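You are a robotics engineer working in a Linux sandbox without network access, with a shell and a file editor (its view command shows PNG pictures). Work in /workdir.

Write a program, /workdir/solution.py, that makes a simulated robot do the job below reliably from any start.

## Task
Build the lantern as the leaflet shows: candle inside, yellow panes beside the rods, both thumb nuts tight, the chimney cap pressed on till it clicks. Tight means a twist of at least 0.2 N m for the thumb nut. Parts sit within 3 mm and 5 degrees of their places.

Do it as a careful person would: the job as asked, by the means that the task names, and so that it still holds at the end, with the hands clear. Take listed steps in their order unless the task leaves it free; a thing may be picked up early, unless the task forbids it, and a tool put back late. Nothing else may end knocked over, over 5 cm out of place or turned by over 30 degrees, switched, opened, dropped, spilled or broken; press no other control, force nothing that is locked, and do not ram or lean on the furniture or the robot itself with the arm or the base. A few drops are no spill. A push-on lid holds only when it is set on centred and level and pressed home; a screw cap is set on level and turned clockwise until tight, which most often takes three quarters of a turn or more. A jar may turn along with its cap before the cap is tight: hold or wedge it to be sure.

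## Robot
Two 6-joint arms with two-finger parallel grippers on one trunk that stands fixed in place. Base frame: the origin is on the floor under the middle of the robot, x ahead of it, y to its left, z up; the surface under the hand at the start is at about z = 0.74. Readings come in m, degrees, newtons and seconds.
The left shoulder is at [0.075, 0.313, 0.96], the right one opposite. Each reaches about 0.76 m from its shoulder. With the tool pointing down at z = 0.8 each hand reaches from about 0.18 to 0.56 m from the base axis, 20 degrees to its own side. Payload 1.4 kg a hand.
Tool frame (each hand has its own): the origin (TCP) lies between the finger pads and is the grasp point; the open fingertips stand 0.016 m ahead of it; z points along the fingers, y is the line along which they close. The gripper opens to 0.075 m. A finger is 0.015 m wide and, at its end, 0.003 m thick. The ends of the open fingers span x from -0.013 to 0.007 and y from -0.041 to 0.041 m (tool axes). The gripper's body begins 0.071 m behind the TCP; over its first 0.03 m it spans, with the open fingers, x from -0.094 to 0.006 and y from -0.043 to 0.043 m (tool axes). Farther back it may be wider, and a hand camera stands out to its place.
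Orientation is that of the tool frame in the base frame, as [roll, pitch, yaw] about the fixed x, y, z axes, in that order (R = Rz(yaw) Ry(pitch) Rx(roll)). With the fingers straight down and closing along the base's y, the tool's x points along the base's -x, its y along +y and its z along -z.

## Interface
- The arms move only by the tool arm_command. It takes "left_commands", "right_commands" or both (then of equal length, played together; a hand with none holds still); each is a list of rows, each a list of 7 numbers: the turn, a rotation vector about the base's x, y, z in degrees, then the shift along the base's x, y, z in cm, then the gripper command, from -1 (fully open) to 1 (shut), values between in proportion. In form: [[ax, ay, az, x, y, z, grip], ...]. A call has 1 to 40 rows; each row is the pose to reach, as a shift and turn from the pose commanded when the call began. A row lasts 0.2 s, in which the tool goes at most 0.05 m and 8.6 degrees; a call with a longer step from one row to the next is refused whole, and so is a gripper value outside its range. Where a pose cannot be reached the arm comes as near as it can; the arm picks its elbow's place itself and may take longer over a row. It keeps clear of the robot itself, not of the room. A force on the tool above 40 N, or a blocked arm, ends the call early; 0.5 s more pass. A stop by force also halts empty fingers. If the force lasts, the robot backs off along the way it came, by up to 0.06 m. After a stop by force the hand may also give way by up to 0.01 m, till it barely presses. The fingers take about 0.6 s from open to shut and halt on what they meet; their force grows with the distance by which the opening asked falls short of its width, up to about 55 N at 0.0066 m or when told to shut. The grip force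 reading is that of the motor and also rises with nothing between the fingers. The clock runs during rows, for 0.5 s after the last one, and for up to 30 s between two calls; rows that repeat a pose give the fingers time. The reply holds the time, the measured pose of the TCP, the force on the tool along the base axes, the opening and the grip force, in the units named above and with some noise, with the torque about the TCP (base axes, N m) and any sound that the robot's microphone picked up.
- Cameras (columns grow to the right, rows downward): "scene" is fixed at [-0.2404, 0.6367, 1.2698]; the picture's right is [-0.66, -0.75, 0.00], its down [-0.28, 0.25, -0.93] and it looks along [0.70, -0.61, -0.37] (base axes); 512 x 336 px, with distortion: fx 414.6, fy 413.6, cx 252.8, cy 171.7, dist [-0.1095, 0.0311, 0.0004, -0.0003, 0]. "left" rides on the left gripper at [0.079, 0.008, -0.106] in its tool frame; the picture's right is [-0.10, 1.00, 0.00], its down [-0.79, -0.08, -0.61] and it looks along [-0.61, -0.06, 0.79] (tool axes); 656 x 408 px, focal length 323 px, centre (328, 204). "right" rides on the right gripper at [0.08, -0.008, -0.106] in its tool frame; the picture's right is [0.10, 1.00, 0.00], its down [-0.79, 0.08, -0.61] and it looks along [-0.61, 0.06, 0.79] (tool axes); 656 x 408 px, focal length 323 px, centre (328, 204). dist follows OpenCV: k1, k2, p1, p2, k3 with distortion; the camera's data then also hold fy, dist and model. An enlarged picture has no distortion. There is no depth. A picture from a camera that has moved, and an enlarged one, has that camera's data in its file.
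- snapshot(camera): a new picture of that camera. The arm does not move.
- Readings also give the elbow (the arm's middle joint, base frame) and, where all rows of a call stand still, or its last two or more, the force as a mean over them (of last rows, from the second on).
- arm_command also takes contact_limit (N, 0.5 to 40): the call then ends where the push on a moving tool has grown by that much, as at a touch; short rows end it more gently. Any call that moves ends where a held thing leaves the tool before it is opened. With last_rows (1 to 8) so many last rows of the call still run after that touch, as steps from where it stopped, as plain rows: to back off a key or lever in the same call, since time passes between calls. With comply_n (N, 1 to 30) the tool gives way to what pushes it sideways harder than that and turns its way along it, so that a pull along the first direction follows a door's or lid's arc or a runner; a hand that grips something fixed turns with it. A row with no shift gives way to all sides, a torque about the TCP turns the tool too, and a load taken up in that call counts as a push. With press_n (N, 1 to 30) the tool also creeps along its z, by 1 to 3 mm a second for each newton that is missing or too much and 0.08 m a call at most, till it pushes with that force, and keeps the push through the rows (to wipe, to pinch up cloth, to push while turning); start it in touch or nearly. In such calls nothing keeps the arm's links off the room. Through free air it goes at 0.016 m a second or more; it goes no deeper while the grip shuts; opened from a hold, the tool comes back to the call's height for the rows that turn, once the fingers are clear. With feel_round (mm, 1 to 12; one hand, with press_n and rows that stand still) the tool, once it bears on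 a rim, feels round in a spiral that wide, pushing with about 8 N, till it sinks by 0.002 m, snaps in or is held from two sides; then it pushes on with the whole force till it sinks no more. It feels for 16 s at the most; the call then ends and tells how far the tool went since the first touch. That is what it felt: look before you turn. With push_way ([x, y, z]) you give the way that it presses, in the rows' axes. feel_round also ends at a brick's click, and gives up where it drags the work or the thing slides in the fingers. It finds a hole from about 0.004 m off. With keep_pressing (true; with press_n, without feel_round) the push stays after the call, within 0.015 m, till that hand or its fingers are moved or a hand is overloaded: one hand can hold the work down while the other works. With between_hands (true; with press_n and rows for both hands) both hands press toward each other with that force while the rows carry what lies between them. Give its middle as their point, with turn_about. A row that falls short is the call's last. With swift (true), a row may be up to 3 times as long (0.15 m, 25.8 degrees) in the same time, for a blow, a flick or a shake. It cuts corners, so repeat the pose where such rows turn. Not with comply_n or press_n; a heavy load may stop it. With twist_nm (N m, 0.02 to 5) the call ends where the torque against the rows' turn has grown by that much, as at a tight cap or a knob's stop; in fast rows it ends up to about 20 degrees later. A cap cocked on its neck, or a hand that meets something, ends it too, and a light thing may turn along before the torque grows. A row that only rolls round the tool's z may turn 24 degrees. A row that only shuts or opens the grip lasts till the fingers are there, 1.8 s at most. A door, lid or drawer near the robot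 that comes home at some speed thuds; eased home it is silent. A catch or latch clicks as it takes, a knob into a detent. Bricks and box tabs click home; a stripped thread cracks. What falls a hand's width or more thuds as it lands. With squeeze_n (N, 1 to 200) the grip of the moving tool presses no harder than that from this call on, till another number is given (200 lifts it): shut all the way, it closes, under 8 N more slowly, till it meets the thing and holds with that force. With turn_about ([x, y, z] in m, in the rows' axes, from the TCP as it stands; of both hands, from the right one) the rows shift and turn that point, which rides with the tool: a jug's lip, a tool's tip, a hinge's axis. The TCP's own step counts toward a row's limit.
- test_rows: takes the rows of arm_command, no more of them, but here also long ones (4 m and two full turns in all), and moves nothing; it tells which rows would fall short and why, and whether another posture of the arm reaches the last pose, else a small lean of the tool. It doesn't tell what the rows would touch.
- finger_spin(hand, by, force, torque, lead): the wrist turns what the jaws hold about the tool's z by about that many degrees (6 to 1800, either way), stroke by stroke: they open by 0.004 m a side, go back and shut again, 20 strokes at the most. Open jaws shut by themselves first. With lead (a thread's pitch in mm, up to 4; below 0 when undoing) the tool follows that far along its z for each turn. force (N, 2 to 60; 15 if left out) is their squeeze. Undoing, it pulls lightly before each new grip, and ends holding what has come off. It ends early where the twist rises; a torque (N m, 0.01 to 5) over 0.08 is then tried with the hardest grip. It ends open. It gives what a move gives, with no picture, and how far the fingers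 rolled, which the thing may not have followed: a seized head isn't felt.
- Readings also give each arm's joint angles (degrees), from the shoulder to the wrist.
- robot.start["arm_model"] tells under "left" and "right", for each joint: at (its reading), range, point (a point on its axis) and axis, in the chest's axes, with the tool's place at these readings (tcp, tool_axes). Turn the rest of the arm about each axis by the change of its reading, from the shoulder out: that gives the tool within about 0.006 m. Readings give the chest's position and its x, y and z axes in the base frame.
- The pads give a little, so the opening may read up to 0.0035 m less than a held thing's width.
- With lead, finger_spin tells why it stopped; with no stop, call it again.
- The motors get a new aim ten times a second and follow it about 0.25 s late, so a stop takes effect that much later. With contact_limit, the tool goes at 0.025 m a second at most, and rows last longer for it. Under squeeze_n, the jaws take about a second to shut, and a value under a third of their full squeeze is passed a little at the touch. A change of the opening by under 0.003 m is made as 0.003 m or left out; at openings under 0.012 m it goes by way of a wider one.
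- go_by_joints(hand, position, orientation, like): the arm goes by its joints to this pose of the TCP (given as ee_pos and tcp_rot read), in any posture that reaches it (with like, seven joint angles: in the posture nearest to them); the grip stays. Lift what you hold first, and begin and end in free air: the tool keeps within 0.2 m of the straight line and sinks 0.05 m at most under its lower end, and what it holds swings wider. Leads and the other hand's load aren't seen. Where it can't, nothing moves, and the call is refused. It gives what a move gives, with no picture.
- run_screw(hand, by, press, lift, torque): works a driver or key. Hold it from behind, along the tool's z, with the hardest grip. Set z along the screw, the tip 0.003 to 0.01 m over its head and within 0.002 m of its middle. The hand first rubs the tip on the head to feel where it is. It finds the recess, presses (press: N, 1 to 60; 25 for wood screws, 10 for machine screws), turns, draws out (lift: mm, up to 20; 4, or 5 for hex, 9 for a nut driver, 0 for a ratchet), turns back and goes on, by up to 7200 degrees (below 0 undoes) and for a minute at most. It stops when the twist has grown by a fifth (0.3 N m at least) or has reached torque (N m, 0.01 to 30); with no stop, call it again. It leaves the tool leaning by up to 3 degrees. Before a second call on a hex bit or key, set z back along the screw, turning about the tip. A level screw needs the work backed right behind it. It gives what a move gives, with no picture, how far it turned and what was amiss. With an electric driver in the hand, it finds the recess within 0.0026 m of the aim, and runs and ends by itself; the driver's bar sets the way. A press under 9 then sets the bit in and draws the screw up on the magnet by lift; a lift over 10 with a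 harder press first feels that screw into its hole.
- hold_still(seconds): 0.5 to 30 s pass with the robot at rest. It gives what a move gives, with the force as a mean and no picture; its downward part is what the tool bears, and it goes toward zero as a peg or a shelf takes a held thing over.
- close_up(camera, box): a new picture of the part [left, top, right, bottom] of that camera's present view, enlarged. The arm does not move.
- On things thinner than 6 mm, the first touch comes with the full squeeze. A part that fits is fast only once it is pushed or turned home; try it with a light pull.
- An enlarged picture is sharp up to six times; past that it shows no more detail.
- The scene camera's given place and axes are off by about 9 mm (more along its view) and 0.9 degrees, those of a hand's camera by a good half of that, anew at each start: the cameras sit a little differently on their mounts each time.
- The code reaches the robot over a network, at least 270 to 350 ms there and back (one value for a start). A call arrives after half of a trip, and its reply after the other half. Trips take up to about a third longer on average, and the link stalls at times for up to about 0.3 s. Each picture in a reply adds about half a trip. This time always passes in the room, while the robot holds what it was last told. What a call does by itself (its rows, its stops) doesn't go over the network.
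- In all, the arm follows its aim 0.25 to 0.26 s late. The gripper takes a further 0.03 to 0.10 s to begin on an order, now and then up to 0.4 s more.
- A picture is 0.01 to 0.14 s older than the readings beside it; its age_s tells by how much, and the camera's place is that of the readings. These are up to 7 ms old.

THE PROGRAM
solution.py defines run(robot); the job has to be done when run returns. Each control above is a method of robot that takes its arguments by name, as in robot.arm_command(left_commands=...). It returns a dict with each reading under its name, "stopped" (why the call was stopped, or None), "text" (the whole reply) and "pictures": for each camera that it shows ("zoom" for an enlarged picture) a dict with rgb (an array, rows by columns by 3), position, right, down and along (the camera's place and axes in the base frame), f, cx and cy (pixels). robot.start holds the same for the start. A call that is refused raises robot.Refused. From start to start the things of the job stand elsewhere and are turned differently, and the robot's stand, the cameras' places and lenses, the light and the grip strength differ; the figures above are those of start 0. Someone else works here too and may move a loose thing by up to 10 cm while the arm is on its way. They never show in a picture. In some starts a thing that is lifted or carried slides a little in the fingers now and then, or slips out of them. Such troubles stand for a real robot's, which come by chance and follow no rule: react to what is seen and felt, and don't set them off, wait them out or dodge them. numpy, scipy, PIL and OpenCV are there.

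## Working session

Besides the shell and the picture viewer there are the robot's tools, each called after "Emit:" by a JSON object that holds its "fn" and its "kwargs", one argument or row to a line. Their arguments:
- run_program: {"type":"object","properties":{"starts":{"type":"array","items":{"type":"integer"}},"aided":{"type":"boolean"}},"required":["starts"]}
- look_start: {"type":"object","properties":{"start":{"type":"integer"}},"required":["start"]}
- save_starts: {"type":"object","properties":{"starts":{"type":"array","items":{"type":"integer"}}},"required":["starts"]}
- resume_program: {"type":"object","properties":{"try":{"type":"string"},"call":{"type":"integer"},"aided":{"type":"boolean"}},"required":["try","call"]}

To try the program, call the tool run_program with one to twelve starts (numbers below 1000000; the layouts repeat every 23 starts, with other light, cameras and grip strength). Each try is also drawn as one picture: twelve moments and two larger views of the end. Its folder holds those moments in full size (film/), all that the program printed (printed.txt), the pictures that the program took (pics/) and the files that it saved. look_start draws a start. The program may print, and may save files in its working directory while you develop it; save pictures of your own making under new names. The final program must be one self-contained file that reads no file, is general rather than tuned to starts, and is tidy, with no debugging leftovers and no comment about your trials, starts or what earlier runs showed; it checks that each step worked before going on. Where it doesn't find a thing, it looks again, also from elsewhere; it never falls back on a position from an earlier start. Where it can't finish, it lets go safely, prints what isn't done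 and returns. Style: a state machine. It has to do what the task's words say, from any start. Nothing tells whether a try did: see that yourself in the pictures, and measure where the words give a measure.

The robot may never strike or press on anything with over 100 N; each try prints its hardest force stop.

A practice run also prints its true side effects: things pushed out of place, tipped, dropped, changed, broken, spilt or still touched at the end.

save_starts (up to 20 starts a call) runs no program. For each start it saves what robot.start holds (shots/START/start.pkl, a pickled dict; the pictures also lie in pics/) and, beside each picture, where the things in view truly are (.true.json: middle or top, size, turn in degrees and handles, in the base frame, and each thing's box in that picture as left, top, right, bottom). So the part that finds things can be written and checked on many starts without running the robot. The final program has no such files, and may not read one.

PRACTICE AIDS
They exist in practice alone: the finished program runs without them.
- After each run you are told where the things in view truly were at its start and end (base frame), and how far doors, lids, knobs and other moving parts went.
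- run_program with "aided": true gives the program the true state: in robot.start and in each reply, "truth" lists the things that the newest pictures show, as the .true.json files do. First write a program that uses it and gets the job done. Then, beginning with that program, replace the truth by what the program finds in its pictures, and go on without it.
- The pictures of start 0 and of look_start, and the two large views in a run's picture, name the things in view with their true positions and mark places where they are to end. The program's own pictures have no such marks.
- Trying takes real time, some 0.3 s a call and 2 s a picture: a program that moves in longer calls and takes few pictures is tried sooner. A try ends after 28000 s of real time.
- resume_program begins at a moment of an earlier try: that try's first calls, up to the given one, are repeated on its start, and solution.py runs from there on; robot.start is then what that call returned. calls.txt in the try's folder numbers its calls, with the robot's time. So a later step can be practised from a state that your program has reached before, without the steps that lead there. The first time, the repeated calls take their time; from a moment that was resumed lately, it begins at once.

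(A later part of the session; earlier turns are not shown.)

```bash
cd /workdir && cat src/70_handling* src/35_parts*
```

```text
# ---------------------------------------------------------------- handling things

LIFT = 35 * MM
TILTS = (0, 10, -10, 20, -20, 30, -30, 45, -45, 60, -60, 75, -75, 90, -90, 120, -120, 135, -135)

# grip: the tool's pose in the thing's frame; end: the pose that the thing is taken to.
Plan = namedtuple("Plan", "arm grip end")


def grips(kind, tilts):
    """The ways to hold a thing, best first: a cost, and the grips that its symmetry makes alike."""
    period, found = kind.spin or kind.sides, []
    sides = range(0, 360 if any(kind.hold[:2]) else period, kind.sides)
    for tilt, shallower, side in itertools.product(tilts, (0, 4), sides):
        R = tool_axes(side, tilt)
        G = pose((kind.hold - R[:, 2] * (kind.depth + shallower)) * MM, R)
        alike = [pose(R=turn(Z * spin)) @ G for spin in range(0, 360, period)]
        found.append(((tilt / 25) ** 2 + shallower, alike))
    return sorted(found, key=lambda entry: entry[0])


def wide_for(kind):
    """The opening with which the fingers go round a thing."""
    return min(Arm.OPEN, (kind.width + 22) * MM)


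def narrow_for(kind):
    """The opening with which the fingers leave a thing."""
    return (kind.width + 12) * MM


def backed(T, kind):
    """The tool's pose T, drawn back till the fingers are clear of a thing."""
    top = kind.shape.corners[:, 2].max() - kind.hold[2] * MM
    return T @ pose(-Z * max(45 * MM, top + 28 * MM))


class Handler(Finder):
    """Takes hold of things, carries them and slides them over the table."""

    def strain(self, arm, kind, T, opening, obstacles, lift=0.0):
        """How awkward it is to hold something with the tool at T and to lift it from there;
        infinite if the arm or the room does not allow it."""
        poses, room, gap = [T, backed(T, kind), rise(T, lift)], math.inf, 12 * MM
        for P in poses:
            room = min(room, arm.room(P))
            if room < 3:
                return math.inf
        for P in poses:
            gap = self.gap([(hand_shape(opening, True), np.eye(4))], P, obstacles, gap)
            if gap < 1.5 * MM:
                return math.inf
        return 16 / room + 10 * MM / gap + (arm.joints(T)[5] / 90) ** 2

    def plan(self, thing, target, arms, tilts=TILTS, lift=LIFT):
        """The best way to take a thing to the target in one grip, or None."""
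        kind, here = thing.kind, self.obstacles()
        there = [*self.obstacles(thing), Blocker(thing.shape, target, 0)]
        best, least = None, math.inf
        for (cost, alike), arm in itertools.product(grips(kind, tilts), arms):
            if cost + 2 > least:
                break
            first = [self.strain(arm, kind, thing.pose @ G, wide_for(kind), here, LIFT) for G in alike]
            if cost + min(first) < least:
                last = [self.strain(arm, kind, target @ G, narrow_for(kind), there, lift) for G in alike]
                if cost + min(first) + min(last) < least:
                    grip, least = alike[np.argmin(first)], cost + min(first) + min(last)
                    best = Plan(arm, grip, target @ alike[np.argmin(last)] @ inverse(grip))
        return best

    def sweeps(self, thing, way):
        """The things that one would brush by sliding a thing through these poses."""
        return [other for other in self.things if other not in self.group(thing) and any(
            gap_between(thing.shape, T, other.shape, other.pose, 15 * MM) < 15 * MM for T in way)]

    def plan_slide(self, thing, way, arms):
        """The best plans, one for each arm, to slide a thing through the poses; None if there are none."""
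        kind, group, choices = thing.kind, self.group(thing), []
        stages = [(T, [*self.obstacles(*group), *(Blocker(part.shape, T @ inverse(thing.pose) @ part.pose, 0)
                                                  for part in group)])
                  for T in (way[0], way[-1], way[len(way) // 2])]
        for arm in arms:
            choices.append([])
            for cost, alike in grips(kind, (0, 10, 20, 30, 40, 50)):
                G = min(alike, key=lambda G: length(origin(way[-1] @ G) - ROOTS[arm.hand]))
                for T, obstacles in stages:
                    if cost < math.inf:
                        cost += self.strain(arm, kind, T @ G, wide_for(kind), obstacles) / 2
                if cost < math.inf:
                    choices[-1].append((cost, Plan(arm, G, way[-1])))
        hand = hand_shape(wide_for(kind), True)
        for team in sorted(itertools.product(*choices), key=lambda team: sum(cost for cost, _ in team)):
            places = [(plan.grip, backed(plan.grip, kind)) for _, plan in team]
            if len(team) == 1 or all(gap_between(hand, A, hand, B, 0.04) > 0.035
                                     for A, B in itertools.product(*places)):
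                return [plan for _, plan in team]
        return None

    def refresh(self, arm, thing):
        """Look at a thing, or at what it stands in, and put its pose right; tells if it is there."""
        whole = self.whole(thing)
        things, shape = self.frame(whole)
        picture = self.look(arm, apply(whole.pose, shape.corners), 3)
        if whole is self.base:
            return self.anchor(arm, picture)
        picture.blockers = self.blockers(arm, things)
        doubt = self.doubt(arm, whole.pose, vec(3, 3, 0.5) * MM, vec(0.5, 0.5, 2))
        fit = locate(picture, shape, whole.pose, doubt, enough=0.8)
        note(f"refresh {whole.kind.name}", [picture], shape, fit, step_between(whole.pose, fit.pose))  #DBG
        if fit.share < 0.68 or fit.count < 30:
            return False
        whole.put(fit.pose)
        return True

    def take_hold(self, thing, plans):
        kind = thing.kind
        for arm, grip, _ in plans:
            arm.grip = arm.grip_for(wide_for(kind))
            self.travel(arm, backed(thing.pose @ grip, kind), exact=True, ask_way=arm is plans[0].arm)
            if not self.refresh(arm, thing):
                self.whole(thing).lost = True
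                raise Trouble(f"the {kind.name} is not where it was")
        for arm, grip, _ in plans:
            T, arm.busy_with = thing.pose @ grip, kind
            above = between(backed(T, kind), T, 0.2)
            arm.settle([*arm.line(above, 10 * MM), *arm.line(T, 10 * MM, above)], Arm.GENTLY)
            say("at grasp", step_between(T, arm.pose))  #DBG
            arm.shut(kind.squeeze)
            say("shut", arm.opening, step_between(T, arm.pose))  #DBG
        if not all(plan.arm.grips(kind) for plan in plans):
            thing.lost = self.whole(thing).lost = True
            raise Trouble(f"the fingers missed the {kind.name}")

    def let_go(self, kind, *arms):
        """Take the strain off what the fingers hold, open them and draw back."""
        send({arm: [arm.aim(arm.q)] * 2 for arm in arms})
        for arm in arms:
            arm.goal, arm.held = arm.q, None
            arm.set_fingers(narrow_for(kind))
        for arm in arms:
            arm.busy_with = None
            arm.move(backed(arm.aimed, kind), 8 * MM)

    def pick_up(self, thing, plan, lift=LIFT):
        arm = plan.arm
        self.take_hold(thing, [plan])
        thing.put(arm.pose @ centred(thing.kind, inverse(arm.pose) @ thing.pose, inverse(plan.grip)), arm)
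        arm.held = thing
        arm.move(rise(arm.aimed, lift), 7 * MM)
        if not arm.grips(thing.kind):
            raise Trouble(f"the {thing.kind.name} slipped out of the fingers")

    def slide(self, thing, way, plans):
        """Slide a thing through the poses, pulling as hard as its friction turns out to need."""
        self.take_hold(thing, plans)
        arms, force = [plan.arm for plan in plans], thing.kind.weight / len(plans)
        grips_now = [inverse(thing.pose) @ arm.pose for arm in arms]
        for T in [*way[1:], *[way[-1]] * 4]:
            ends = [T @ grip for grip in grips_now]
            pulls = [level(origin(end) - origin(arm.pose)) for arm, end in zip(arms, ends)]
            if max(map(length, pulls)) < 5 * MM:
                continue
            low = Z * (0.5 * thing.kind.hold[2] * MM)
            send({arm: [arm.aim(arm.joints(between(arm.pose, end, share)), unit(pull) * force - Z, -low @ end[:3, :3])
                        for share in (0.25, 0.5, 0.75, 1, 1)] for arm, end, pull in zip(arms, ends, pulls)})
            lag = np.mean([(origin(end) - origin(arm.pose)) @ unit(pull) for arm, end, pull in zip(arms, ends, pulls)])
            force = float(np.clip(force + 90 * lag, 0, 12))
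            say("slide", T, force, *(step_between(end, arm.pose) for arm, end in zip(arms, ends)), [a.opening for a in arms])  #DBG
        miss = np.mean([origin(arm.pose) - origin(end) for arm, end in zip(arms, ends)], axis=0)
        if thing is self.base:
            self.calibration.place_base(shifted(way[-1], level(miss)), 4 * MM, 3)
        else:
            thing.put(shifted(way[-1], level(miss)))
        self.let_go(thing.kind, *arms)
        if not self.refresh(arms[0], thing):
            thing.lost = True
            raise Trouble(f"the {thing.kind.name} did not come along")


def centred(kind, found, planned):
    """Where a thing comes to lie in the tool's frame as the fingers shut on it."""
    point = apply(found, vec(*kind.hold) * MM) * (1, 0, 1)
    return pose(point - planned[:3, :3] @ kind.hold * MM, planned[:3, :3])
# ---------------------------------------------------------------- the parts
# Each part's frame has its origin in the middle of its underside, with z up.
# The shapes are drawn in millimetres.

TABLE = 0.74
SIDES = (-1, 1)
QUARTERS = list(itertools.product(SIDES, SIDES))
RACK_ROW = (-69, -23, 23, 69)


def make_base():
    shape = Shape().stack([(94, 67, 0), (94, 67, 5)]).stack([(92, 65, 5), (92, 65, 24)])
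    for i, j in QUARTERS:
        shape.loop(rectangle(7.4, 7.4, 24, (50 * i, 50 * j)))
    for i in SIDES:
        shape.lathe([(6.5, 24), (6.5, 130)], (80.1 * i, 0))
        shape.lathe([(3, 130), (3, 146)], (80.1 * i, 0), rims=(-1,))
    return shape.lathe([(23, 24), (23, 34)]).circle(19.5, 34).scaled(MM)


def make_post():
    def bar(half, taper, centre):
        tip = half - taper
        shape.stack([(tip, tip, 0), (half, half, 5), (half, half, 119), (tip, tip, 124)], centre)
    shape = Shape()
    bar(3, 0.95, (0, 0))
    for i, j in QUARTERS:
        bar(2.57, 1.08, (4.43 * i, 4.43 * j))
    return shape.scaled(MM)


def make_pane():
    shape = Shape()
    half = (45, 0), (46.5, 2), (46.5, 103), (45, 105)
    rim = [*half, *((-x, z) for x, z in half[::-1])]
    for side in SIDES:
        shape.loop([vec(x, 1.5 * side, z) for x, z in rim])
    return shape.solid([a for a, _ in shape.lines]).scaled(MM)


def make_roof():
    shape = Shape().stack([(94, 67, 0), (94, 67, 4)]).stack([(48, 56.1, 4), (17, 17, 28.1)])
    shape.lathe([(15, 28.1), (15, 50.1)])
    shape.lathe([(11.5, 50.1), (11.5, 59.5), (10.3, 62.6)], rims=(0, 2))
    return shape.circle(4, 4, (80, 0)).circle(4, 4, (-80, 0)).scaled(MM)


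def make_rack():
    shape = Shape().stack([(95, 95, 0), (95, 95, 10)])
    shape.stack([(88, 15.8, 10), (88, 15.8, 34)], (0, -66))
    for x in RACK_ROW:
        shape.loop(rectangle(8, 8, 34, (x, -66)))
        shape.stack([(7.5, 45, 10), (7.5, 45, 30)], (x, 40))
    return shape.scaled(MM)


@lru_cache(maxsize=None)
def make_hand(half, camera=False):
    """The gripper in its tool frame, for half its opening; its edges are those its camera sees."""
    shape = Shape()
    for side in SIDES:
        tip, knuckle, root, outer, heel = (
            [vec(x, side * (y + half), z) for x, y, z in corners] for corners in (
                [(-7.7, -0.2, 14.8), (6, 0, 16), (6, 2.8, 16), (-7.7, 2.7, 14.8)],
                [(6.1, 0.3, -11.4), (6.2, 7.6, -11.4), (-28.5, 1, -11.4), (-28.5, 6, -11.4)],
                [(8.2, 20, -63.1), (8.2, 4, -63.1), (-66, 2, -55), (-70, 22, -63)],
                [(6.2, 25.2, -53.2)],
                [(-44.7, 1.3, -30.6)]))
        shape.path(heel + tip[:3] + knuckle[1:2] + outer).path(root[:2])
        shape.solid(tip + knuckle).solid(knuckle + outer + root)
    shape.solid(np.vstack([rectangle(51, max(43, half + 25), z, (-44, 0)) for z in (-65, -101)]))
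    shape.solid(np.vstack([rectangle(34, 34, z, (-44, 0)) for z in (-101, -250)]))
    if camera:
        lens = pose((80, 0, -106), turn(-Y * 37.5))
        shape.solid(apply(lens, np.vstack([rectangle(22, 30, z) for z in (3, -28)])))
        shape.solid(np.vstack([rectangle(50, 12, z, (40, 0)) for z in (-122, -140)]))
    return shape.scaled(MM)


def hand_shape(opening, camera=False):
    return make_hand(round(opening / MM * 2) / 4, camera)


BASE, POST, PANE, ROOF, RACK = make_base(), make_post(), make_pane(), make_roof(), make_rack()
CANDLE = Shape().lathe([(17.5, 0), (19, 1.6), (19, 58.5), (18.4, 59.8)]).scaled(MM)
NUT = Shape().lathe([(12.8, 5), (12.8, 15.1)]).lathe([(7, 0), (7, 5)], rims=(0,))
NUT = NUT.circle(3.3, 15.1).scaled(MM)
CAP = Shape(smooth=True).lathe([(17, 0), (17, 12.6), (10.6, 21.6), (1, 24)], rims=(0, 1, 2)).scaled(MM)
BOARD = Shape().stack([(110, 110, 0), (110, 110, 10)]).scaled(MM)
TRUNK = Shape().stack([(60, 120, 885), (60, 120, 1300)]).scaled(MM)
PLATFORM = Shape().stack([(150, 500, 740), (150, 500, 885)]).scaled(MM)

# How a thing looks and how it is held. spin: the turn that leaves it as it was, 0 if it is round;
# leans: the angles at which it may come to rest; weight and squeeze in newtons; hold: the point by
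# which it is gripped; sides: the turn between the ways to grip it there; width: its thickness
# there; depth: how far along the fingers that point comes to lie (these in millimetres).
Kind = namedtuple("Kind", "name shape colours spin leans weight squeeze hold sides width depth")
KINDS = {row[0]: Kind(*row) for row in (
    ("base", BASE, ("green",), 180, (0,), 13, 200, (80.1, 0, 84), 15, 13, -3),
    ("rack", RACK, ("wood", "brass", "red"), 360, (0,), 5, 200, (-70, -66, 25), 180, 32, 7),
    ("board", BOARD, ("wood",), 90, (0,), 0, None, None, None, None, None),
    ("candle", CANDLE, ("white", "grey"), 0, (0, 70, 90), 0.6, 25, (0, 0, 40), 15, 38, 6),
    ("post", POST, ("brass",), 90, (0, 90), 1.4, 200, (0, 0, 110), 90, 14, 5),
    ("red pane", PANE, ("red",), 180, (0,), 0.7, 25, (0, 0, 88), 180, 3, 5),
    ("yellow pane", PANE, ("brass",), 180, (0,), 0.7, 25, (0, 0, 88), 180, 3, 5),
    ("roof", ROOF, ("green",), 180, (0,), 1.7, 200, (0, 0, 41), 10, 30, 8),
    ("nut", NUT, ("brass",), 0, (0, 22, 52, 90, 180), 0.4, 30, (0, 0, 10), 15, 25, 10),
    ("cap", CAP, ("brass",), 0, (0, 20, 35, 90, 180), 0.5, 30, (0, 0, 8), 15, 34, 11))}
```

```bash
cd /workdir && cat src/65_finding* src/20_kin* ; cat dev/main.py | head -120
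```

```text
# ---------------------------------------------------------------- finding things

REGION = vec(0.14, -0.62), vec(0.72, 0.6)
# Places from which a hand looks round: x, y, heading and tilt.
LOOKOUTS = {"left": [(0.28, 0.24, -8, 27), (0.29, 0.16, -20, 14), (0.29, 0.36, 5, 18), (0.24, 0.2, -30, 0)],
            "right": [(0.28, -0.17, 5, 26), (0.3, -0.16, 5, 13), (0.3, -0.34, 0, 18), (0.24, -0.2, 30, 0)]}


def attitudes(kind, step):
    """The ways in which a part may lie."""
    spins = np.arange(0, kind.spin or 1, step)
    found = [turn(Z * spin) for spin in spins]
    for lean in kind.leans[1:]:
        headings = np.arange(0, 1 if lean == 180 else 360, step if lean > 45 else 2 * step)
        found += [turn(Z * way) @ turn(Y * lean) for way in headings]
    return found


def spots_of(kind, picture, within):
    """Spots in the patches of a part's colour that a picture shows within a mask."""
    height, least = TABLE + min(kind.shape.extent[2], 0.03), min(0.2 * kind.shape.radius ** 2, 3e-4)
    mask = (picture.colours[kind.colours[0]] & within).astype(np.uint8)
    mask = cv2.morphologyEx(mask, cv2.MORPH_OPEN, np.ones((3, 3), np.uint8))
    labels = cv2.connectedComponents(mask)[1]
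    v, u = np.nonzero(labels)
    spots, labels = picture.at_height(np.column_stack([u, v]), height), labels[v, u]
    areas = picture.local(spots)[:, 2] ** 3 / (picture.eye[2] - height) / picture.f ** 2
    inside = ((spots[:, :2] > REGION[0]) & (spots[:, :2] < REGION[1])).all(1)
    found = []
    for label in np.nonzero(np.bincount(labels, areas * inside) > least)[0]:
        patch, area = spots[inside & (labels == label)], areas[inside & (labels == label)]
        cells = ((patch - patch.min(0)) // 0.065).astype(int) @ (1, 100, 0)
        found += [patch[cells == cell].mean(0) for cell in np.unique(cells)
                  if area[cells == cell].sum() > least]
    return found


class Finder(Workplace):
    """Finds things in the pictures of the hand cameras and keeps the calibration up to date."""

    def see_fingers(self, arm):
        given, shape = self.calibration.given_mounts[arm.hand], hand_shape(arm.opening)
        data = self.robot.snapshot(camera=arm.hand)["pictures"][arm.hand]
        picture = Picture(data, given, 0.05 * MM)
        guesses = [pose(Z * depth * MM) for depth in (-12, -4, 4, 12)]
        start = best_first(search(picture, shape, guesses, 40, 4, keep_height=False))[0][1]
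        fit = fit_edges([picture], shape, np.eye(4), spread(5 * MM, 0.35), [start], (20, 12, 6, 3))
        note("fingers", [picture], shape, fit)  #DBG
        if fit.share > 0.8:
            self.calibration.see_fingers(arm.hand, inverse(given) @ fit.pose, fit.info)
        return fit.share > 0.8

    def look_round(self, arm, number):
        """Go to a lookout and take a picture."""
        x, y, yaw, tilt = LOOKOUTS[arm.hand][number]
        self.travel(arm, pose((x, y, 1.0 + 0.002 * tilt), tool_axes(yaw, tilt)))
        picture = self.look(arm)
        picture.blockers = self.blockers(arm, ())
        return picture

    def floor(self, spot):
        """The height of what lies under a spot."""
        for name, top in (("base", 24), ("board", 10), ("rack", 10)):
            for thing in self.named(name):
                if not thing.lost and (np.abs(apply(inverse(thing.pose), spot)[:2]) < thing.shape.extent[:2]).all():
                    return TABLE + top * MM
        return TABLE

    def resting(self, picture, shape, R, spot):
        """The pose of a part that is turned by R, rests on what is under it and is seen at a spot."""
        corners = (shape.corners - shape.middle) @ R.T
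        foot = corners[corners[:, 2] < corners[:, 2].min() + 0.3 * MM].mean(0)
        pixel = picture.pixels(spot)
        spot = picture.at_height(pixel, TABLE + 5 * MM - foot[2])
        spot = picture.at_height(pixel, self.floor(spot + foot) - foot[2])
        return pose(spot - R @ shape.middle, R)

    def doubt(self, arm, T, shift, angle):
        """The covariance of a thing's seen pose, with so much doubt of its own."""
        return self.calibration.doubt(arm.hand, arm.q, T) + spread(shift, angle)

    def find_large(self, arm, picture, kind, shape):
        """The best fit of one of the large, upright things in a picture."""
        guesses, within = [], picture.unclaimed()
        for spot in spots_of(kind, picture, within):
            place = vec(*spot[:2], self.floor(spot))
            guesses += [pose(place, R) for R in attitudes(kind, 10)]
        found = best_first(search(picture, shape, guesses, 54, 3))[:30]
        found = best_first([(score * picture.coloured(shape, T, kind.colours, within), T)
                            for score, T in found])
        best = None
        for _, T in found[:4]:
            doubt = self.doubt(arm, T, vec(12, 12, 3) * MM, vec(1, 1, 5))
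            fit = locate(picture, shape, T, doubt, rounds=2)
            if picture.coloured(shape, fit.pose, kind.colours, within) > 0.55 and fit.count > 40:
                best = max(best or fit, fit, key=lambda f: f.share)
                if best.share > 0.88:
                    break
        note(f"large {kind.name}", [picture], shape, best)  #DBG
        return best if best and best.share > 0.6 else None

    def frame(self, thing):
        """A thing with what stands firmly on it: the things, and their joint shape."""
        things = [thing, *(other for other in self.group(thing)
                           if other is not thing and other.shape in (POST, ROOF))]
        shape = Shape(thing.shape.smooth)
        for other in things:
            shape.add(other.shape, np.eye(4) if other is thing else other.local)
        return things, shape

    def anchor(self, arm, picture):
        """Place a picture by the base that it shows, and learn from the difference."""
        things, shape = self.frame(self.base)
        picture.blockers, picture.slack = self.blockers(arm, things), 0.1 * MM
        doubt = self.doubt(arm, self.base.pose, 0, 0)
        fit = locate(picture, shape, self.base.pose, doubt, rounds=5)
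        good = fit.share > 0.73 and fit.count > 60
        note("anchor", [picture], shape, fit, step_between(self.base.pose, fit.pose), Quiet((self.base.pose, doubt)))  #DBG
        if good:
            seen = inverse(picture.place) @ fit.pose
            self.calibration.see_base(arm.hand, arm.q, seen, fit.info)
            picture.place = self.base.pose @ inverse(seen)
        picture.slack = 0.25 * MM if good else 1.5 * MM
        return good

    def lookouts(self, first):
        """Pictures from one lookout after the other, by the given arm first, if its hand is empty."""
        for arm in (first, self.other(first)):
            for number in range(0 if arm.held else len(LOOKOUTS[arm.hand])):
                yield arm, self.look_round(arm, number)

    def find_base(self):
        base, shape = self.base, self.frame(self.base)[1]
        seen = self.find_fixture(self.right, base.kind, shape, base)
        before = yaw_of(base.pose)
        self.calibration.place_base(flat_pose(*seen[:2, 3], TABLE, before + wrap(yaw_of(seen) - before, 180)), 15 * MM, 4)

    def view_base(self, arm, swing_by, elevation):
        things, shape = self.frame(self.base)
        points = apply(self.base.pose, shape.corners)
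        azimuth = heading(self.base.centre - ROOTS[arm.hand]) + swing_by
        self.travel(arm, self.vantage(arm, things, points, 0.3, elevation, azimuth))
        return self.anchor(arm, self.look(arm, points, 2))

    def find_fixture(self, first, kind, shape, stale=None):
        """The pose of a large thing; stale is that thing, if it was known to be somewhere else."""
        for arm, picture in self.lookouts(first):
            picture.blockers = self.blockers(arm, self.group(stale) if stale else ())
            fit = self.find_large(arm, picture, kind, shape)
            if fit and fit.share > 0.75:
                spot = picture.at_height(picture.pixels(origin(fit.pose)), TABLE)
                return fit.pose if kind.shape is ROOF else flat_pose(*spot, yaw_of(fit.pose))
        raise Trouble(f"the {kind.name} is nowhere to be seen")

    def seen_at(self, kind, T):
        """Where two views show a part that is thought to be near the pose T; None if they don't."""
        shape, spot = kind.shape, apply(T, kind.shape.middle)
        arm = self.nearest_arm(spot)
        pictures = self.two_views(arm, spot, shape.radius + 15 * MM, [])
        doubt = self.doubt(arm, T, 4 * MM, 2)
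        starts = [locate(picture, shape, T, doubt, 0.8).pose for picture in pictures]
        fit = fit_edges(pictures, shape, T, doubt, starts, (6, 4, 3))
        coloured = max(picture.coloured(shape, fit.pose, kind.colours, picture.clear > 0) for picture in pictures)
        note(f"seen_at {kind.name}", pictures, shape, fit, step_between(T, fit.pose), coloured)  #DBG
        return fit.pose if fit.share > 0.72 and fit.count > 25 and coloured > 0.2 else None

    def nearest_arm(self, spot):
        return min(self.arms, key=lambda arm: length(spot - ROOTS[arm.hand]) + bool(arm.held))

    def two_views(self, arm, spot, radius, tried):
        points = spot + radius * np.vstack([np.eye(3), -np.eye(3)]) * (0.4, 0.4, 0.1) + Z * 5 * MM
        pictures = []
        for elevation in (54, 36):
            self.travel(arm, self.vantage(arm, (), points, 0.24, elevation, tried=tried))
            picture = self.look(arm, spot + 2.5 * (points - spot), 3.5)
            picture.blockers = self.blockers(arm, ())
            pictures.append(picture)
            tried.append(unit(spot - picture.eye))
        return pictures

    def candidates(self, picture, kinds):
        """Where small parts of these kinds may be, likeliest first."""
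        within, found = picture.unclaimed(), []
        for kind in kinds:
            for spot in spots_of(kind, picture, within):
                guesses = [self.resting(picture, kind.shape, R, spot) for R in attitudes(kind, 30)]
                reach = 0.8 * kind.shape.radius * picture.f / length(spot - picture.eye)
                for score, T in best_first(search(picture, kind.shape, guesses, reach, 1))[:3]:
                    score *= picture.coloured(kind.shape, T, kind.colours, within)
                    found.append((score, apply(T, kind.shape.middle)))
        spots = []
        for score, spot in best_first(found):
            if score > 0.03 and all(length(spot - other) > 25 * MM for _, other in spots):
                spots.append((score, spot))
        return [spot for _, spot in spots]

    def identify(self, pictures, kinds, spot):
        """The part that two views of a spot show: its kind and its fit."""
        tried = []
        for kind in kinds:
            shape, turns, found = kind.shape, attitudes(kind, 15), []
            for picture in pictures:
                guesses = [self.resting(picture, shape, R, spot) for R in turns]
                pixels_per_metre = picture.f / length(spot - picture.eye)
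                scale = int(np.clip(shape.radius * pixels_per_metre / 20, 2, 4))
                found.append(search(picture, shape, guesses, 0.025 * pixels_per_metre, scale))
            ranked = best_first([(sum(score for score, _ in views), [T for _, T in views])
                                 for views in zip(*found)])
            for lean in kind.leans:
                for _, starts in [entry for entry in ranked if abs(lean_of(entry[1][0]) - lean) < 1][:2]:
                    doubt = spread(6 * MM, vec(1, 1, 8) * (10 if lean % 180 else 1))
                    fit = fit_edges(pictures, shape, between(*starts, 0.5), doubt, starts, (12, 8, 5, 3))
                    coloured = max(picture.coloured(shape, fit.pose, kind.colours, picture.clear > 0)
                                   for picture in pictures)
                    tried.append((fit.share * min(1, 2 * coloured) + 0.03 * (lean == 0), kind, fit))
        score, kind, fit = best_first(tried)[0]
        note(f"identify {kind.name}", pictures, kind.shape, fit, Quiet((spot,)), [(round(s, 2), k.name, round(lean_of(f.pose))) for s, k, f in best_first(tried)[:5]])  #DBG
        return score, kind, fit.pose

    def examine(self, spot, kinds):
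        """Look closely at a spot; gives the part that lies there, or None."""
        arm, tried = self.nearest_arm(spot), []
        for _ in range(2):
            pictures = self.two_views(arm, spot, max(kind.shape.radius for kind in kinds) + 15 * MM, tried)
            score, kind, T = self.identify(pictures, kinds, spot)
            if score > 0.76:
                return Thing(kind, squared(kind, wick_up(pictures, T) if kind.shape is CANDLE else T))
            if score < 0.6:
                break
            spot = apply(T, kind.shape.middle)
        return None

    def find_small(self, wanted):
        """Look for parts, given as a list of names with one entry for each, till all are found."""
        wanted, examined = list(wanted), []
        for _, picture in self.lookouts(self.left if "post" in wanted else self.right):
            for colour in ("brass", "white", "red"):
                kinds = [KINDS[name] for name in sorted(set(wanted)) if KINDS[name].colours[0] == colour]
                count = sum(KINDS[name] in kinds for name in wanted)
                spots = [spot for spot in self.candidates(picture, kinds)
                         if sum(length(spot - old) < 20 * MM for old in examined) < 2]
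                for spot in spots[:count]:
                    if any(length(spot - thing.centre) < 20 * MM for thing in self.things):
                        continue
                    examined.append(spot)
                    thing = self.examine(spot, kinds)
                    if thing and thing.kind.name in wanted and not any(
                            length(thing.centre - other.centre) < 12 * MM for other in self.things):
                        wanted.remove(thing.kind.name)
                        self.things.append(thing)
                        say("found", thing.kind.name, thing.pose)  #DBG
            if not wanted:
                return
        raise Trouble(f"not to be seen: {', '.join(wanted)}")


def squared(kind, T):
    """The same pose of a round part, but with its y axis level."""
    axis = T[:3, 2]
    if kind.spin or abs(axis[2]) > 0.9999:
        return T
    across = unit(np.cross(Z, axis))
    return pose(origin(T), np.column_stack([np.cross(across, axis), across, axis]))


def wick_up(pictures, T):
    """Of a candle's two poses, end for end, the one in which the pictures show its wick."""
    def evidence(P):
        wick = apply(P, [(0, 0, z * MM) for z in np.linspace(60.5, 65, 6)])
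        seen = []
        for picture in pictures:
            pixels = picture.pixels(wick)
            shown = picture.shows(pixels) & ~hidden(picture.eye, wick, [*picture.blockers, Blocker(CANDLE, P, 0)])
            if shown.sum() > 3:
                size = int(3 * MM * picture.f / length(wick[0] - picture.eye)) | 1
                light = picture.tones[:, :, 0]
                around = cv2.morphologyEx(light, cv2.MORPH_CLOSE, np.ones((size, size)))
                thin = cv2.dilate(1 - (light + 0.01) / (around + 0.01), np.ones((size, size)))
                seen.append(np.median(sample(thin, pixels[shown][None])))
        return np.mean(seen) if seen else 0.3
    flipped = T @ pose(2 * CANDLE.middle, turn(Y * 180))
    say("wick", evidence(T), evidence(flipped), T)  #DBG
    return max(T, flipped, key=evidence)
# ---------------------------------------------------------------- arm kinematics

ROOTS = {"left": vec(0.06, 0.3, 0.96), "right": vec(0.06, -0.3, 0.96)}
SHOULDER_OUT, UPPER_ARM, FOREARM, WRIST_DROP = 0.02, 0.264, vec(0.245, 0, 0.06), 0.0739
WRIST_TO_TCP = vec(0.044, 0, 0.1663)
FINGERS_DOWN = np.diag([-1.0, 1.0, -1.0])
JOINT_LOW, JOINT_HIGH = vec(-84, -25, 30, -87, -87, -117), vec(84, 105, 150, 87, 87, 117)
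JOINT_STRIDE = vec(3.5, 3.5, 4, 5, 6, 7)
JOINT_SPRING = np.radians(vec(80, 80, 80, 20, 10, 10))


def tool_axes(yaw, tilt=0.0):
    """Fingers down with the camera behind them, then tipped forward and turned to a heading."""
    return turn(Z * yaw) @ turn(-Y * tilt) @ FINGERS_DOWN


def chain(hand, q):
    """The tool's pose, and a point on and the direction of each joint's axis."""
    plane = turn(Z * q[0])
    shoulder = ROOTS[hand] + plane[:, 0] * SHOULDER_OUT
    elbow = shoulder + toward(q[0], 90 - q[1]) * UPPER_ARM
    wrist = elbow + plane @ turn(Y * (q[1] + q[2] - 90)) @ FOREARM
    pitched = plane @ turn(Y * (q[1] + q[2] + q[3] - 180))
    centre = wrist - pitched[:, 2] * WRIST_DROP
    rolled = pitched @ turn(X * q[4])
    R = rolled @ turn(Z * q[5]) @ FINGERS_DOWN
    points = np.array([ROOTS[hand], shoulder, elbow, wrist, centre, centre])
    axes = np.array([Z, plane[:, 1], plane[:, 1], plane[:, 1], pitched[:, 0], rolled[:, 2]])
    return pose(centre + R @ WRIST_TO_TCP, R), points, axes


def forward(hand, q):
    return chain(hand, q)[0]


def backward(hand, T):
    """Joint angles for a pose of the tool; out of reach, the elbow comes out straight."""
    centre = T[:3, 3] - T[:3, :3] @ WRIST_TO_TCP - ROOTS[hand]
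    bearing = heading(centre)
    M = turn(-Z * bearing) @ T[:3, :3] @ FINGERS_DOWN
    pitch = math.atan2(M[0, 2], M[2, 2])
    out = math.hypot(centre[0], centre[1]) - SHOULDER_OUT + WRIST_DROP * math.sin(pitch)
    up = centre[2] + WRIST_DROP * math.cos(pitch)
    fore = math.hypot(FOREARM[0], FOREARM[2])
    cosine = (out ** 2 + up ** 2 - UPPER_ARM ** 2 - fore ** 2) / (2 * UPPER_ARM * fore)
    bend = math.acos(max(-1, min(1, cosine)))
    lift = math.atan2(out, up) - math.atan2(fore * math.sin(bend), UPPER_ARM + fore * math.cos(bend))
    elbow = bend + math.atan2(FOREARM[2], FOREARM[0])
    rest = (lift, elbow, pitch + math.pi - lift - elbow,
            math.asin(max(-1, min(1, -M[1, 2]))), math.atan2(M[1, 0], M[1, 1]))
    return np.r_[bearing, np.degrees(rest)]


def joint_room(q):
    """How far the joints are from their nearest limit."""
    return float(np.minimum(q - JOINT_LOW, JOINT_HIGH - q).min())


def limbs(hand, q):
    """Points along the forearm, the wrist and the gripper's body."""
    T, points, _ = chain(hand, q)
    knots = np.vstack([points[2:5], apply(T, (-0.044, 0, -0.08))])
    return np.linspace(knots[:-1], knots[1:], 7).reshape(-1, 3)


def joint_torques(hand, q, force, at):
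    """What a force, acting at a point given in the tool's frame, puts on the joints."""
    T, points, axes = chain(hand, q)
    return (np.cross(apply(T, at) - points, force) * axes).sum(1)
def against_truth(w, thing, T):
    """the fitted pose's centre relative to the base, less the true one (base axes, mm)"""
    b = truth('lantern base'); nm = {'post': 'grooved post', 'red pane': 'red glass', 'yellow pane': 'yellow glass', 'candle': 'candle', 'roof': 'lantern roof', 'nut': 'thumb nut', 'cap': 'chimney cap'}[thing.kind.name]
    ts = truth(nm)
    if not b or not ts: return ''
    rel = apply(T, thing.shape.middle) - w.base.centre
    t = min(ts, key=lambda t: length(np.subtract(t['centre'], b[0]['centre']) - rel))
    return f"vs truth {((rel - np.subtract(t['centre'], b[0]['centre'])) * 1e3).round(1)} tilt {t.get('tilt')}"

def checkpoint(job, state):
    os.makedirs('ck', exist_ok=True); job.state = state
    dump(job, f"ck/{DEV['robot'].calls}.pkl"); say('=====', state, job.part.kind.name if job.part and state in ('fetch', 'regrip') else '')
    return CONFIG.get('until') in (state, f'{state}:{job.part and job.part.kind.name}') or job.setbacks > int(CONFIG.get('setbacks', 99)) or os.path.exists('/workdir/STOP')

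def run(robot):
    robot = DEV['robot'] = Wrap(robot)
    for k in CONFIG.get('skip', '').split(','): FITTINGS.pop(k.replace('_', ' '), None)
    try:
        if 'ck' in CONFIG:
            job = load('/workdir/runs/' + CONFIG['ck'] + '.pkl'); robot.calls = int(CONFIG['ck'].split('/')[-1])
            if 'do' in CONFIG: exec(open(f"/workdir/dev/{CONFIG['do']}.py").read(), globals(), globals().update(job=job, robot=robot) or globals())
            state = CONFIG.get('state', job.state)
        else:
            job, state = Job(robot), 'survey'
        job.work(state)
        say('END')
    except Exception:
        import traceback; say(traceback.format_exc())
    print(' ' * 2500)
```

```bash
cd /workdir && cat r s t; ls runs/027_start0; sed -n 185,235p runs/027_start0/calls.txt | cut -c1-220
```

```text
#!/bin/bash
# r [n] hand [run]: tail of the newest replies, one hand
d=${3:-$(ls -d /workdir/runs/* | tail -1)}; h=${2:-left}; o=right; [ $h = right ] && o=left
grep -v 'snapshot\|close_up' $d/replies.txt | tail -n ${1:-6} | sed -E "s/\| ${o}_[^|]*//g; s/${h}_//g; s/\| tcp_rot[^|]*//" | cut -c1-${W:-420}
#!/bin/bash
# s RUN [from-pattern]: short trace without the good anchors, grasps and slides
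for d in /workdir/runs/$1*; do echo "## $d"; awk -v p="${2:-.}" '$0~p{f=1} f' $d/trace.txt | grep -v '^    \|^  File\|anchor share 0.[89]\|anchor share 1\| slide \|at grasp\|===== \(choose\|leave\|insert\)' | sed -E 's/ +/ /g; s/\[ /[/g; s/([0-9]\.[0-9]{2})[0-9]+/\1/g' | cut -c1-${W:-200}; done
#!/bin/bash
# t [n] [run]: tail of the newest trace
d=${2:-$(ls -d /workdir/runs/* | tail -1)}; echo $d; tail -n ${1:-60} $d/trace.txt | grep -v '^    \|^  File' | cut -c1-${W:-260}
calls.txt
ck
dbg
film
film.png
pics
printed.txt
replies.txt
solution.py
trace.txt
185 444.0 s arm_command
186 445.2 s arm_command
187 449.0 s arm_command
188 450.6 s arm_command
189 455.2 s arm_command
190 456.8 s arm_command
191 458.0 s arm_command
192 461.9 s arm_command
193 463.4 s arm_command
194 467.7 s arm_command
195 468.7 s arm_command
196 469.9 s arm_command
197 479.6 s arm_command
198 479.9 s snapshot
199 481.3 s arm_command
200 487.4 s arm_command
201 492.7 s arm_command
202 497.8 s arm_command
203 499.0 s arm_command
204 500.0 s arm_command
205 502.0 s arm_command
206 506.7 s arm_command
207 510.2 s arm_command
208 510.5 s close_up
209 514.5 s arm_command
210 514.8 s close_up
211 520.2 s arm_command
212 520.5 s snapshot
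213 522.4 s arm_command
214 522.7 s snapshot
215 526.1 s arm_command
216 526.5 s snapshot
217 529.9 s arm_command
218 530.2 s snapshot
219 533.5 s arm_command
220 533.9 s close_up
221 537.8 s arm_command
222 538.1 s close_up
223 542.7 s arm_command
224 543.0 s snapshot
225 545.3 s arm_command
226 545.6 s snapshot
227 551.1 s arm_command
228 551.4 s close_up
229 555.5 s arm_command
230 558.1 s arm_command
231 558.4 s snapshot
232 560.3 s arm_command
233 560.6 s snapshot
234 564.0 s arm_command
235 564.3 s snapshot
```

```bash
cd /workdir && head -c 600 runs/027_start0/replies.txt; echo; grep -n '' runs/027_start0/replies.txt | sed -n '190,208p' | sed -E "s/\| left_(joint|elbow|gripper|moment|force)[^|]*//g; s/\| right_elbow[^|]*//; s/right_/r/g; s/left_/l/g; s/\| chest.*//" | cut -c1-620; tail -n 32 runs/027_start0/trace.txt | cut -c1-220
```

```text
#1 snapshot {'camera': 'left'} taken
#2 snapshot {'camera': 'right'} taken
#3 arm_command {'left_commands': 12} t: 4.5 | left_ee_pos: [0.2915, 0.2994, 1.0354] | left_tcp_rot: [-180.0, 18.8, 179.9] | left_force: [4.5, 2.8, 4.1] | left_moment: [-0.07, 0.12, -0.06] | left_opening: 0.075 | left_gripper_force: 0.0 | left_joint angles: [0.1, -15.1, 0.0, 104.6, 71.7, 89.9, 0.0] | right_ee_pos: [0.3169, -0.1087, 0.9653] | right_tcp_rot: [179.9, 0.4, -179.8] | right_force: [-0.6, 0.8, -0.3] | right_moment: [0.03, 0.01, -0.01] | right_opening: 0.075 | right_gripper_force: 0.1 | right_joint angles: [32.5
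190:#190 arm_command {'rcommands': 1, 'squeeze_n': 30} t: 456.8 | lee_pos: [0.2867, 0.3004, 1.0373] | ltcp_rot: [-179.2, 20.3, -177.8] | lopening: 0.0247 | ree_pos: [0.2857, 0.0762, 0.8986] | rtcp_rot: [-176.1, 1.6, -37.5] | rforce: [-5.3, -10.7, -0.4] | rmoment: [0.12, -0.16, -0.08] | ropening: 0.0248 | rgripper_force: 13.8 | rjoint angles: [64.4, 36.9, 0.0, 74.1, 64.8, 89.3, -78.0]
191:#191 arm_command {'rcommands': 2} t: 458.0 | lee_pos: [0.2867, 0.3003, 1.0373] | ltcp_rot: [-179.2, 20.3, -177.8] | lmean force: [-0.2, 0.25, 0.11] | lopening: 0.0247 | ree_pos: [0.285, 0.0774, 0.899] | rtcp_rot: [-175.9, 1.5, -37.4] | rforce: [2.4, 2.8, 0.0] | rmean force: [2.48, 5.46, 0.91] | rmoment: [-0.04, 0.02, 0.01] | ropening: 0.0245 | rgripper_force: 27.9 | rjoint angles: [64.6, 36.8, 0.0, 74.1, 64.7, 89.4, -77.9]
192:#192 arm_command {'rcommands': 13, 'twist_nm': 0.15, 'swift': True} t: 461.9 | lee_pos: [0.2867, 0.3004, 1.0373] | ltcp_rot: [-179.2, 20.4, -177.8] | lopening: 0.0247 | ree_pos: [0.3078, 0.0766, 0.8956] | rtcp_rot: [176.8, 6.5, -174.8] | rforce: [-0.8, -1.8, -1.2] | rmoment: [-0.01, -0.06, 0.02] | ropening: 0.0 | rgripper_force: 42.7 | rjoint angles: [53.5, 42.8, 0.0, 64.4, 66.1, 92.6, 47.9] | stopped in row 11 (right hand): the held thing left the tool; the commanded pose is now the measured one
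193:#193 arm_command {'rcommands': 1} t: 463.4 | lee_pos: [0.2867, 0.3004, 1.0373] | ltcp_rot: [-179.2, 20.4, -177.8] | lopening: 0.0247 | ree_pos: [0.3064, 0.0757, 0.8953] | rtcp_rot: [177.0, 6.2, -174.8] | rforce: [2.5, 0.5, -0.8] | rmoment: [-0.06, -0.07, 0.05] | ropening: 0.0473 | rgripper_force: 0.0 | rjoint angles: [53.5, 42.8, 0.0, 64.4, 66.4, 92.6, 48.0]
194:#194 arm_command {'rcommands': 17, 'swift': True} t: 467.7 | lee_pos: [0.2867, 0.3004, 1.0373] | ltcp_rot: [-179.2, 20.3, -177.8] | lopening: 0.0247 | ree_pos: [0.2805, 0.0755, 0.8976] | rtcp_rot: [-176.3, 0.4, -37.4] | rforce: [0.9, 0.4, 0.2] | rmoment: [-0.01, 0.03, -0.03] | ropening: 0.0473 | rgripper_force: 0.0 | rjoint angles: [65.4, 36.7, 0.0, 74.8, 64.9, 90.4, -77.2]
195:#195 arm_command {'rcommands': 1, 'squeeze_n': 200} t: 468.7 | lee_pos: [0.2866, 0.3004, 1.0373] | ltcp_rot: [-179.2, 20.3, -177.8] | lopening: 0.0247 | ree_pos: [0.2836, 0.0774, 0.8976] | rtcp_rot: [-176.1, 1.3, -37.2] | rforce: [-2.8, -6.2, 0.0] | rmoment: [0.13, -0.26, 0.02] | ropening: 0.0247 | rgripper_force: 55.0 | rjoint angles: [64.8, 36.9, 0.0, 74.3, 64.6, 89.6, -78.0]
196:#196 arm_command {'rcommands': 2} t: 469.9 | lee_pos: [0.2866, 0.3004, 1.0373] | ltcp_rot: [-179.2, 20.3, -177.8] | lmean force: [0.61, -0.19, 0.59] | lopening: 0.0247 | ree_pos: [0.2837, 0.0776, 0.8977] | rtcp_rot: [-176.0, 1.3, -37.2] | rforce: [-1.8, -2.8, -0.7] | rmean force: [-2.15, -3.26, 0.03] | rmoment: [0.11, -0.16, 0.05] | ropening: 0.0247 | rgripper_force: 54.4 | rjoint angles: [64.8, 36.9, 0.0, 74.4, 64.6, 89.6, -78.0]
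197:#197 arm_command {'rcommands': 40, 'twist_nm': 0.3} t: 479.6 | lee_pos: [0.2866, 0.3004, 1.0372] | ltcp_rot: [-179.2, 20.3, -177.8] | lopening: 0.0247 | ree_pos: [0.2842, 0.0804, 0.896] | rtcp_rot: [-177.8, 3.4, -72.5] | rforce: [-2.5, -5.2, 0.0] | rmoment: [-0.08, 0.21, 0.5] | ropening: 0.023 | rgripper_force: 54.8 | rjoint angles: [63.2, 44.0, 0.0, 62.5, 69.6, 89.2, -44.2]
198:#198 snapshot {'camera': 'right'} taken
199:#199 arm_command {'rcommands': 2} t: 481.3 | lee_pos: [0.2866, 0.3004, 1.0372] | ltcp_rot: [-179.2, 20.3, -177.8] | lopening: 0.0247 | ree_pos: [0.2829, 0.083, 0.897] | rtcp_rot: [-177.5, 3.6, -72.3] | rforce: [4.8, 10.2, 0.4] | rmoment: [0.06, 0.06, 0.2] | ropening: 0.023 | rgripper_force: 55.5 | rjoint angles: [63.5, 44.1, 0.0, 62.0, 69.6, 89.3, -44.1]
200:#200 arm_command {'rcommands': 19} t: 487.4 | lee_pos: [0.2865, 0.3004, 1.0372] | ltcp_rot: [-179.2, 20.3, -177.8] | lopening: 0.0247 | ree_pos: [0.2775, -0.3051, 1.0168] | rtcp_rot: [-177.8, 16.8, -178.2] | rforce: [6.9, 2.1, -13.3] | rmoment: [-0.44, -0.37, -0.12] | ropening: 0.0231 | rgripper_force: 55.3 | rjoint angles: [0.3, -17.2, 0.0, 110.1, 70.2, 91.8, -1.4]
201:#201 arm_command {'lcommands': 20} t: 492.7 | lee_pos: [0.272, 0.2196, 1.0391] | ltcp_rot: [-178.4, 39.0, 97.4] | lopening: 0.0247 | ree_pos: [0.2772, -0.3051, 1.0167] | rtcp_rot: [-177.8, 16.7, -178.2] | rforce: [2.4, 1.7, -17.6] | rmoment: [-0.46, -0.21, -0.02] | ropening: 0.0231 | rgripper_force: 54.6 | rjoint angles: [0.4, -17.1, 0.0, 110.1, 70.2, 91.8, -1.4]
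202:#202 arm_command {'rcommands': 19} t: 497.8 | lee_pos: [0.2721, 0.2198, 1.0389] | ltcp_rot: [-178.4, 39.0, 97.4] | lopening: 0.0247 | ree_pos: [0.2991, 0.0537, 0.9308] | rtcp_rot: [176.7, 1.1, 156.3] | rforce: [-1.0, -1.5, -1.7] | rmoment: [-0.1, 0.03, 0.08] | ropening: 0.0 | rgripper_force: 32.2 | rjoint angles: [50.3, 34.7, 0.0, 70.3, 71.5, 90.1, 74.0] | stopped in row 19 (right hand): the held thing left the tool; the commanded pose is now the measured one
203:#203 arm_command {'rcommands': 2} t: 499.0 | lee_pos: [0.2722, 0.22, 1.0389] | ltcp_rot: [-178.4, 39.0, 97.5] | lopening: 0.0247 | ree_pos: [0.2984, 0.0547, 0.9326] | rtcp_rot: [176.5, 0.6, 156.3] | rforce: [-1.3, -2.5, -1.3] | rmoment: [0.01, -0.02, 0.02] | ropening: 0.0 | rgripper_force: 32.3 | rjoint angles: [50.3, 34.7, 0.0, 70.0, 71.8, 89.6, 73.9]
204:#204 arm_command {'rcommands': 1} t: 500.0 | lee_pos: [0.2722, 0.22, 1.0389] | ltcp_rot: [-178.4, 39.0, 97.5] | lopening: 0.0247 | ree_pos: [0.2987, 0.0551, 0.9329] | rtcp_rot: [176.3, 0.5, 156.2] | rforce: [2.1, 1.3, 1.1] | rmoment: [-0.03, 0.04, -0.01] | ropening: 0.0371 | rgripper_force: 0.0 | rjoint angles: [50.2, 34.7, 0.0, 70.0, 71.7, 89.5, 74.0]
205:#205 arm_command {'rcommands': 6} t: 502.0 | lee_pos: [0.2722, 0.22, 1.0388] | ltcp_rot: [-178.4, 39.0, 97.5] | lopening: 0.0247 | ree_pos: [0.2982, 0.0543, 0.9741] | rtcp_rot: [176.6, 0.4, 156.3] | rforce: [-4.0, -3.8, -2.4] | rmoment: [0.02, -0.02, -0.02] | ropening: 0.0371 | rgripper_force: 0.2 | rjoint angles: [50.2, 35.5, 0.0, 59.2, 81.9, 89.4, 73.9]
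206:#206 arm_command {'rcommands': 16} t: 506.7 | lee_pos: [0.2722, 0.22, 1.0388] | ltcp_rot: [-178.4, 39.0, 97.5] | lopening: 0.0247 | ree_pos: [0.2861, -0.2976, 1.0438] | rtcp_rot: [180.0, 23.3, -179.1] | rforce: [0.3, 2.8, -0.3] | rmoment: [0.01, -0.04, -0.11] | ropening: 0.0371 | rgripper_force: 0.0 | rjoint angles: [0.5, -19.9, 0.0, 106.7, 69.9, 89.8, -0.3]
207:#207 arm_command {'lcommands': 13} t: 510.2 | lee_pos: [0.2688, 0.0727, 1.0082] | ltcp_rot: [-178.7, 8.3, 137.0] | lopening: 0.0247 | ree_pos: [0.286, -0.2978, 1.0436] | rtcp_rot: [180.0, 23.3, -179.2] | rforce: [0.6, 1.6, 2.2] | rmoment: [-0.04, 0.05, -0.05] | ropening: 0.0371 | rgripper_force: 0.0 | rjoint angles: [0.5, -19.9, 0.0, 106.7, 69.9, 89.9, -0.3]
208:#208 close_up {'camera': 'left', 'box': [246.04274149057545, 51.41503260227622, 433.4713129191469, 167.98646117370478]} 3.50 times; it has an f, cx and cy of its own
137 t324 stroke 169 0.13 0.025 [[297.1  61.5 894.8] yaw 154.3 lean 179.3] [0.28, -0.05, 0.11, -0.23, -0.69, 0.34] [53.2, 36.6, 74.8, 64.5, 0.0, -78.0]
142 t336 stroke 169 0.12 0.0233 [[298.2  61.1 895.4] yaw 154.3 lean 178.8] [0.26, -0.5, 0.64, -0.79, -1.0, 0.3] [53.1, 36.1, 75.3, 64.0, -0.3, -78.1]
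147 t349 stroke 169 0.14 0.0243 [[298.   61.2 894.4] yaw 154.1 lean 179.5] [0.08, 0.03, 0.11, -0.26, -0.5, 0.33] [53.0, 36.7, 74.8, 64.5, 0.2, -78.1]
152 t362 stroke 169 0.12 0.025 [[296.9  61.7 894.7] yaw 154.2 lean 179.3] [0.3, 0.25, -0.34, 0.23, -0.66, 0.22] [53.2, 36.9, 74.3, 65.0, 0.1, -78.2]
157 t375 stroke 169 0.11 0.0233 [[298.8  60.8 895. ] yaw 154.5 lean 179.0] [0.17, 0.19, -0.36, 0.14, -1.01, 0.57] [53.1, 36.8, 74.3, 64.9, -0.3, -77.8]
162 t387 stroke 169 0.13 0.0245 [[298.   61.1 898.4] yaw 154.2 lean 179.2] [0.15, 0.39, -1.4, 1.35, -0.7, 0.36] [53.0, 37.0, 73.3, 66.1, 0.0, -78.0]
167 t400 stroke 169 0.11 0.025 [[297.8  61.7 895.6] yaw 154.3 lean 179.5] [0.14, 0.53, -0.97, 0.72, -0.47, 0.47] [53.0, 37.2, 73.7, 65.5, 0.3, -77.9]
172 t412 stroke 169 -0.06 0.0231 [[298.2  60.5 894.6] yaw 154.0 lean 179.0] [0.22, -0.02, 0.06, -0.08, -1.05, 0.02] [53.1, 36.6, 74.7, 64.7, -0.3, -78.4]
177 t424 stroke 169 0.15 0.0245 [[297.3  61.9 897. ] yaw 154.5 lean 179.3] [0.27, 0.34, -1.0, 0.81, -0.64, 0.54] [53.2, 37.0, 73.7, 65.6, 0.1, -77.8]
182 t437 stroke 169 0.05 0.0248 [[298.1  60.8 896.7] yaw 154.1 lean 179.2] [0.15, -0.18, -0.13, 0.12, -0.79, 0.28] [53.0, 36.5, 74.5, 64.9, -0.1, -78.1]
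187 t449 stroke 169 0.1 0.0233 [[298.2  61.2 896.7] yaw 154.2 lean 178.8] [0.27, -0.44, 0.24, -0.35, -1.03, 0.18] [53.2, 36.2, 74.9, 64.4, -0.3, -78.2]
192 t462 twist stop stopped in row 11 (right hand): the held thing left the tool; the commanded pose is now the measured one
192 t462 stroke 169 0.02 0 [[318.1  63.5 892.5] yaw -175.3 lean 175.6] [0.0, 0.0, 0.0, 0.0, 0.0, 0.0] [53.5, 42.8, 64.3, 66.2, -2.7, -48.0]
197 t480 tighten 0.5 -33.71 0.023 [[296.4  65.6 893.8] yaw -73.4 lean 179.9]
198 t480 [([0.293, 0.061, 0.882], 86.0, [0.874, 0.889])]
202 t498 TROUBLE tighten stopped in row 19 (right hand): the held thing left the tool; the commanded pose is now the measured one
202 t498 ===== recover 
205 t502 ===== find 
210 t514 seen_at nut share 0.16 n 295 [[293.9  38.6 883.2] yaw 79.5 lean 0.5] [-23.09  -0.87   9.17  -0.11  -0.48  -0.17] 0
222 t538 identify nut share 0.01 n 210 [[204.5 221.8 740.8] yaw -0.0 lean 0.0]  [(np.float64(0.03), 'nut', 0), (np.float64(0.0), 'nut', 23), (np.float64(0.0), 'nut', 25), (np.float64(0.0), 'nut', 52), (np.float64(0.0), '
229 t556 TROUBLE find stopped in row 4 (right hand): the force on the tool passed its limit at 40 N (the readings are from after the stop); the commanded pose is now the measured one
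229 t556 ===== recover 
229 t556 ===== find 
238 t572 TROUBLE find left hand out of reach, approached as far as the arm can
238 t572 ===== recover 
238 t572 ===== find 
250 t592 identify nut share 0.02 n 192 [[208.8 246.1 744.8] yaw 0.0 lean 0.1]  [(np.float64(0.03), 'nut', 0), (np.float64(0.0), 'nut', 22), (np.float64(0.0), 'nut', 22), (np.float64(0.0), 'nut', 52), (np.float64(0.0), 'n
258 t606 identify nut share 0.04 n 233 [[ 373.9 -343.4  741.8] yaw 0.0 lean 0.1]  [(np.float64(0.03), 'nut', 0), (np.float64(0.0), 'nut', 24), (np.float64(0.0), 'nut', 21), (np.float64(0.0), 'nut', 49), (np.float64(0.0),
266 t624 identify nut share 0.02 n 245 [[ 355.7 -361.5  730.5] yaw -0.0 lean 0.1]  [(np.float64(0.03), 'nut', 0), (np.float64(0.0), 'nut', 21), (np.float64(0.0), 'nut', 20), (np.float64(0.0), 'nut', 53), (np.float64(0.0)
266 t624 TROUBLE find not to be seen: nut
266 t624 ===== recover 
266 t624 END
```

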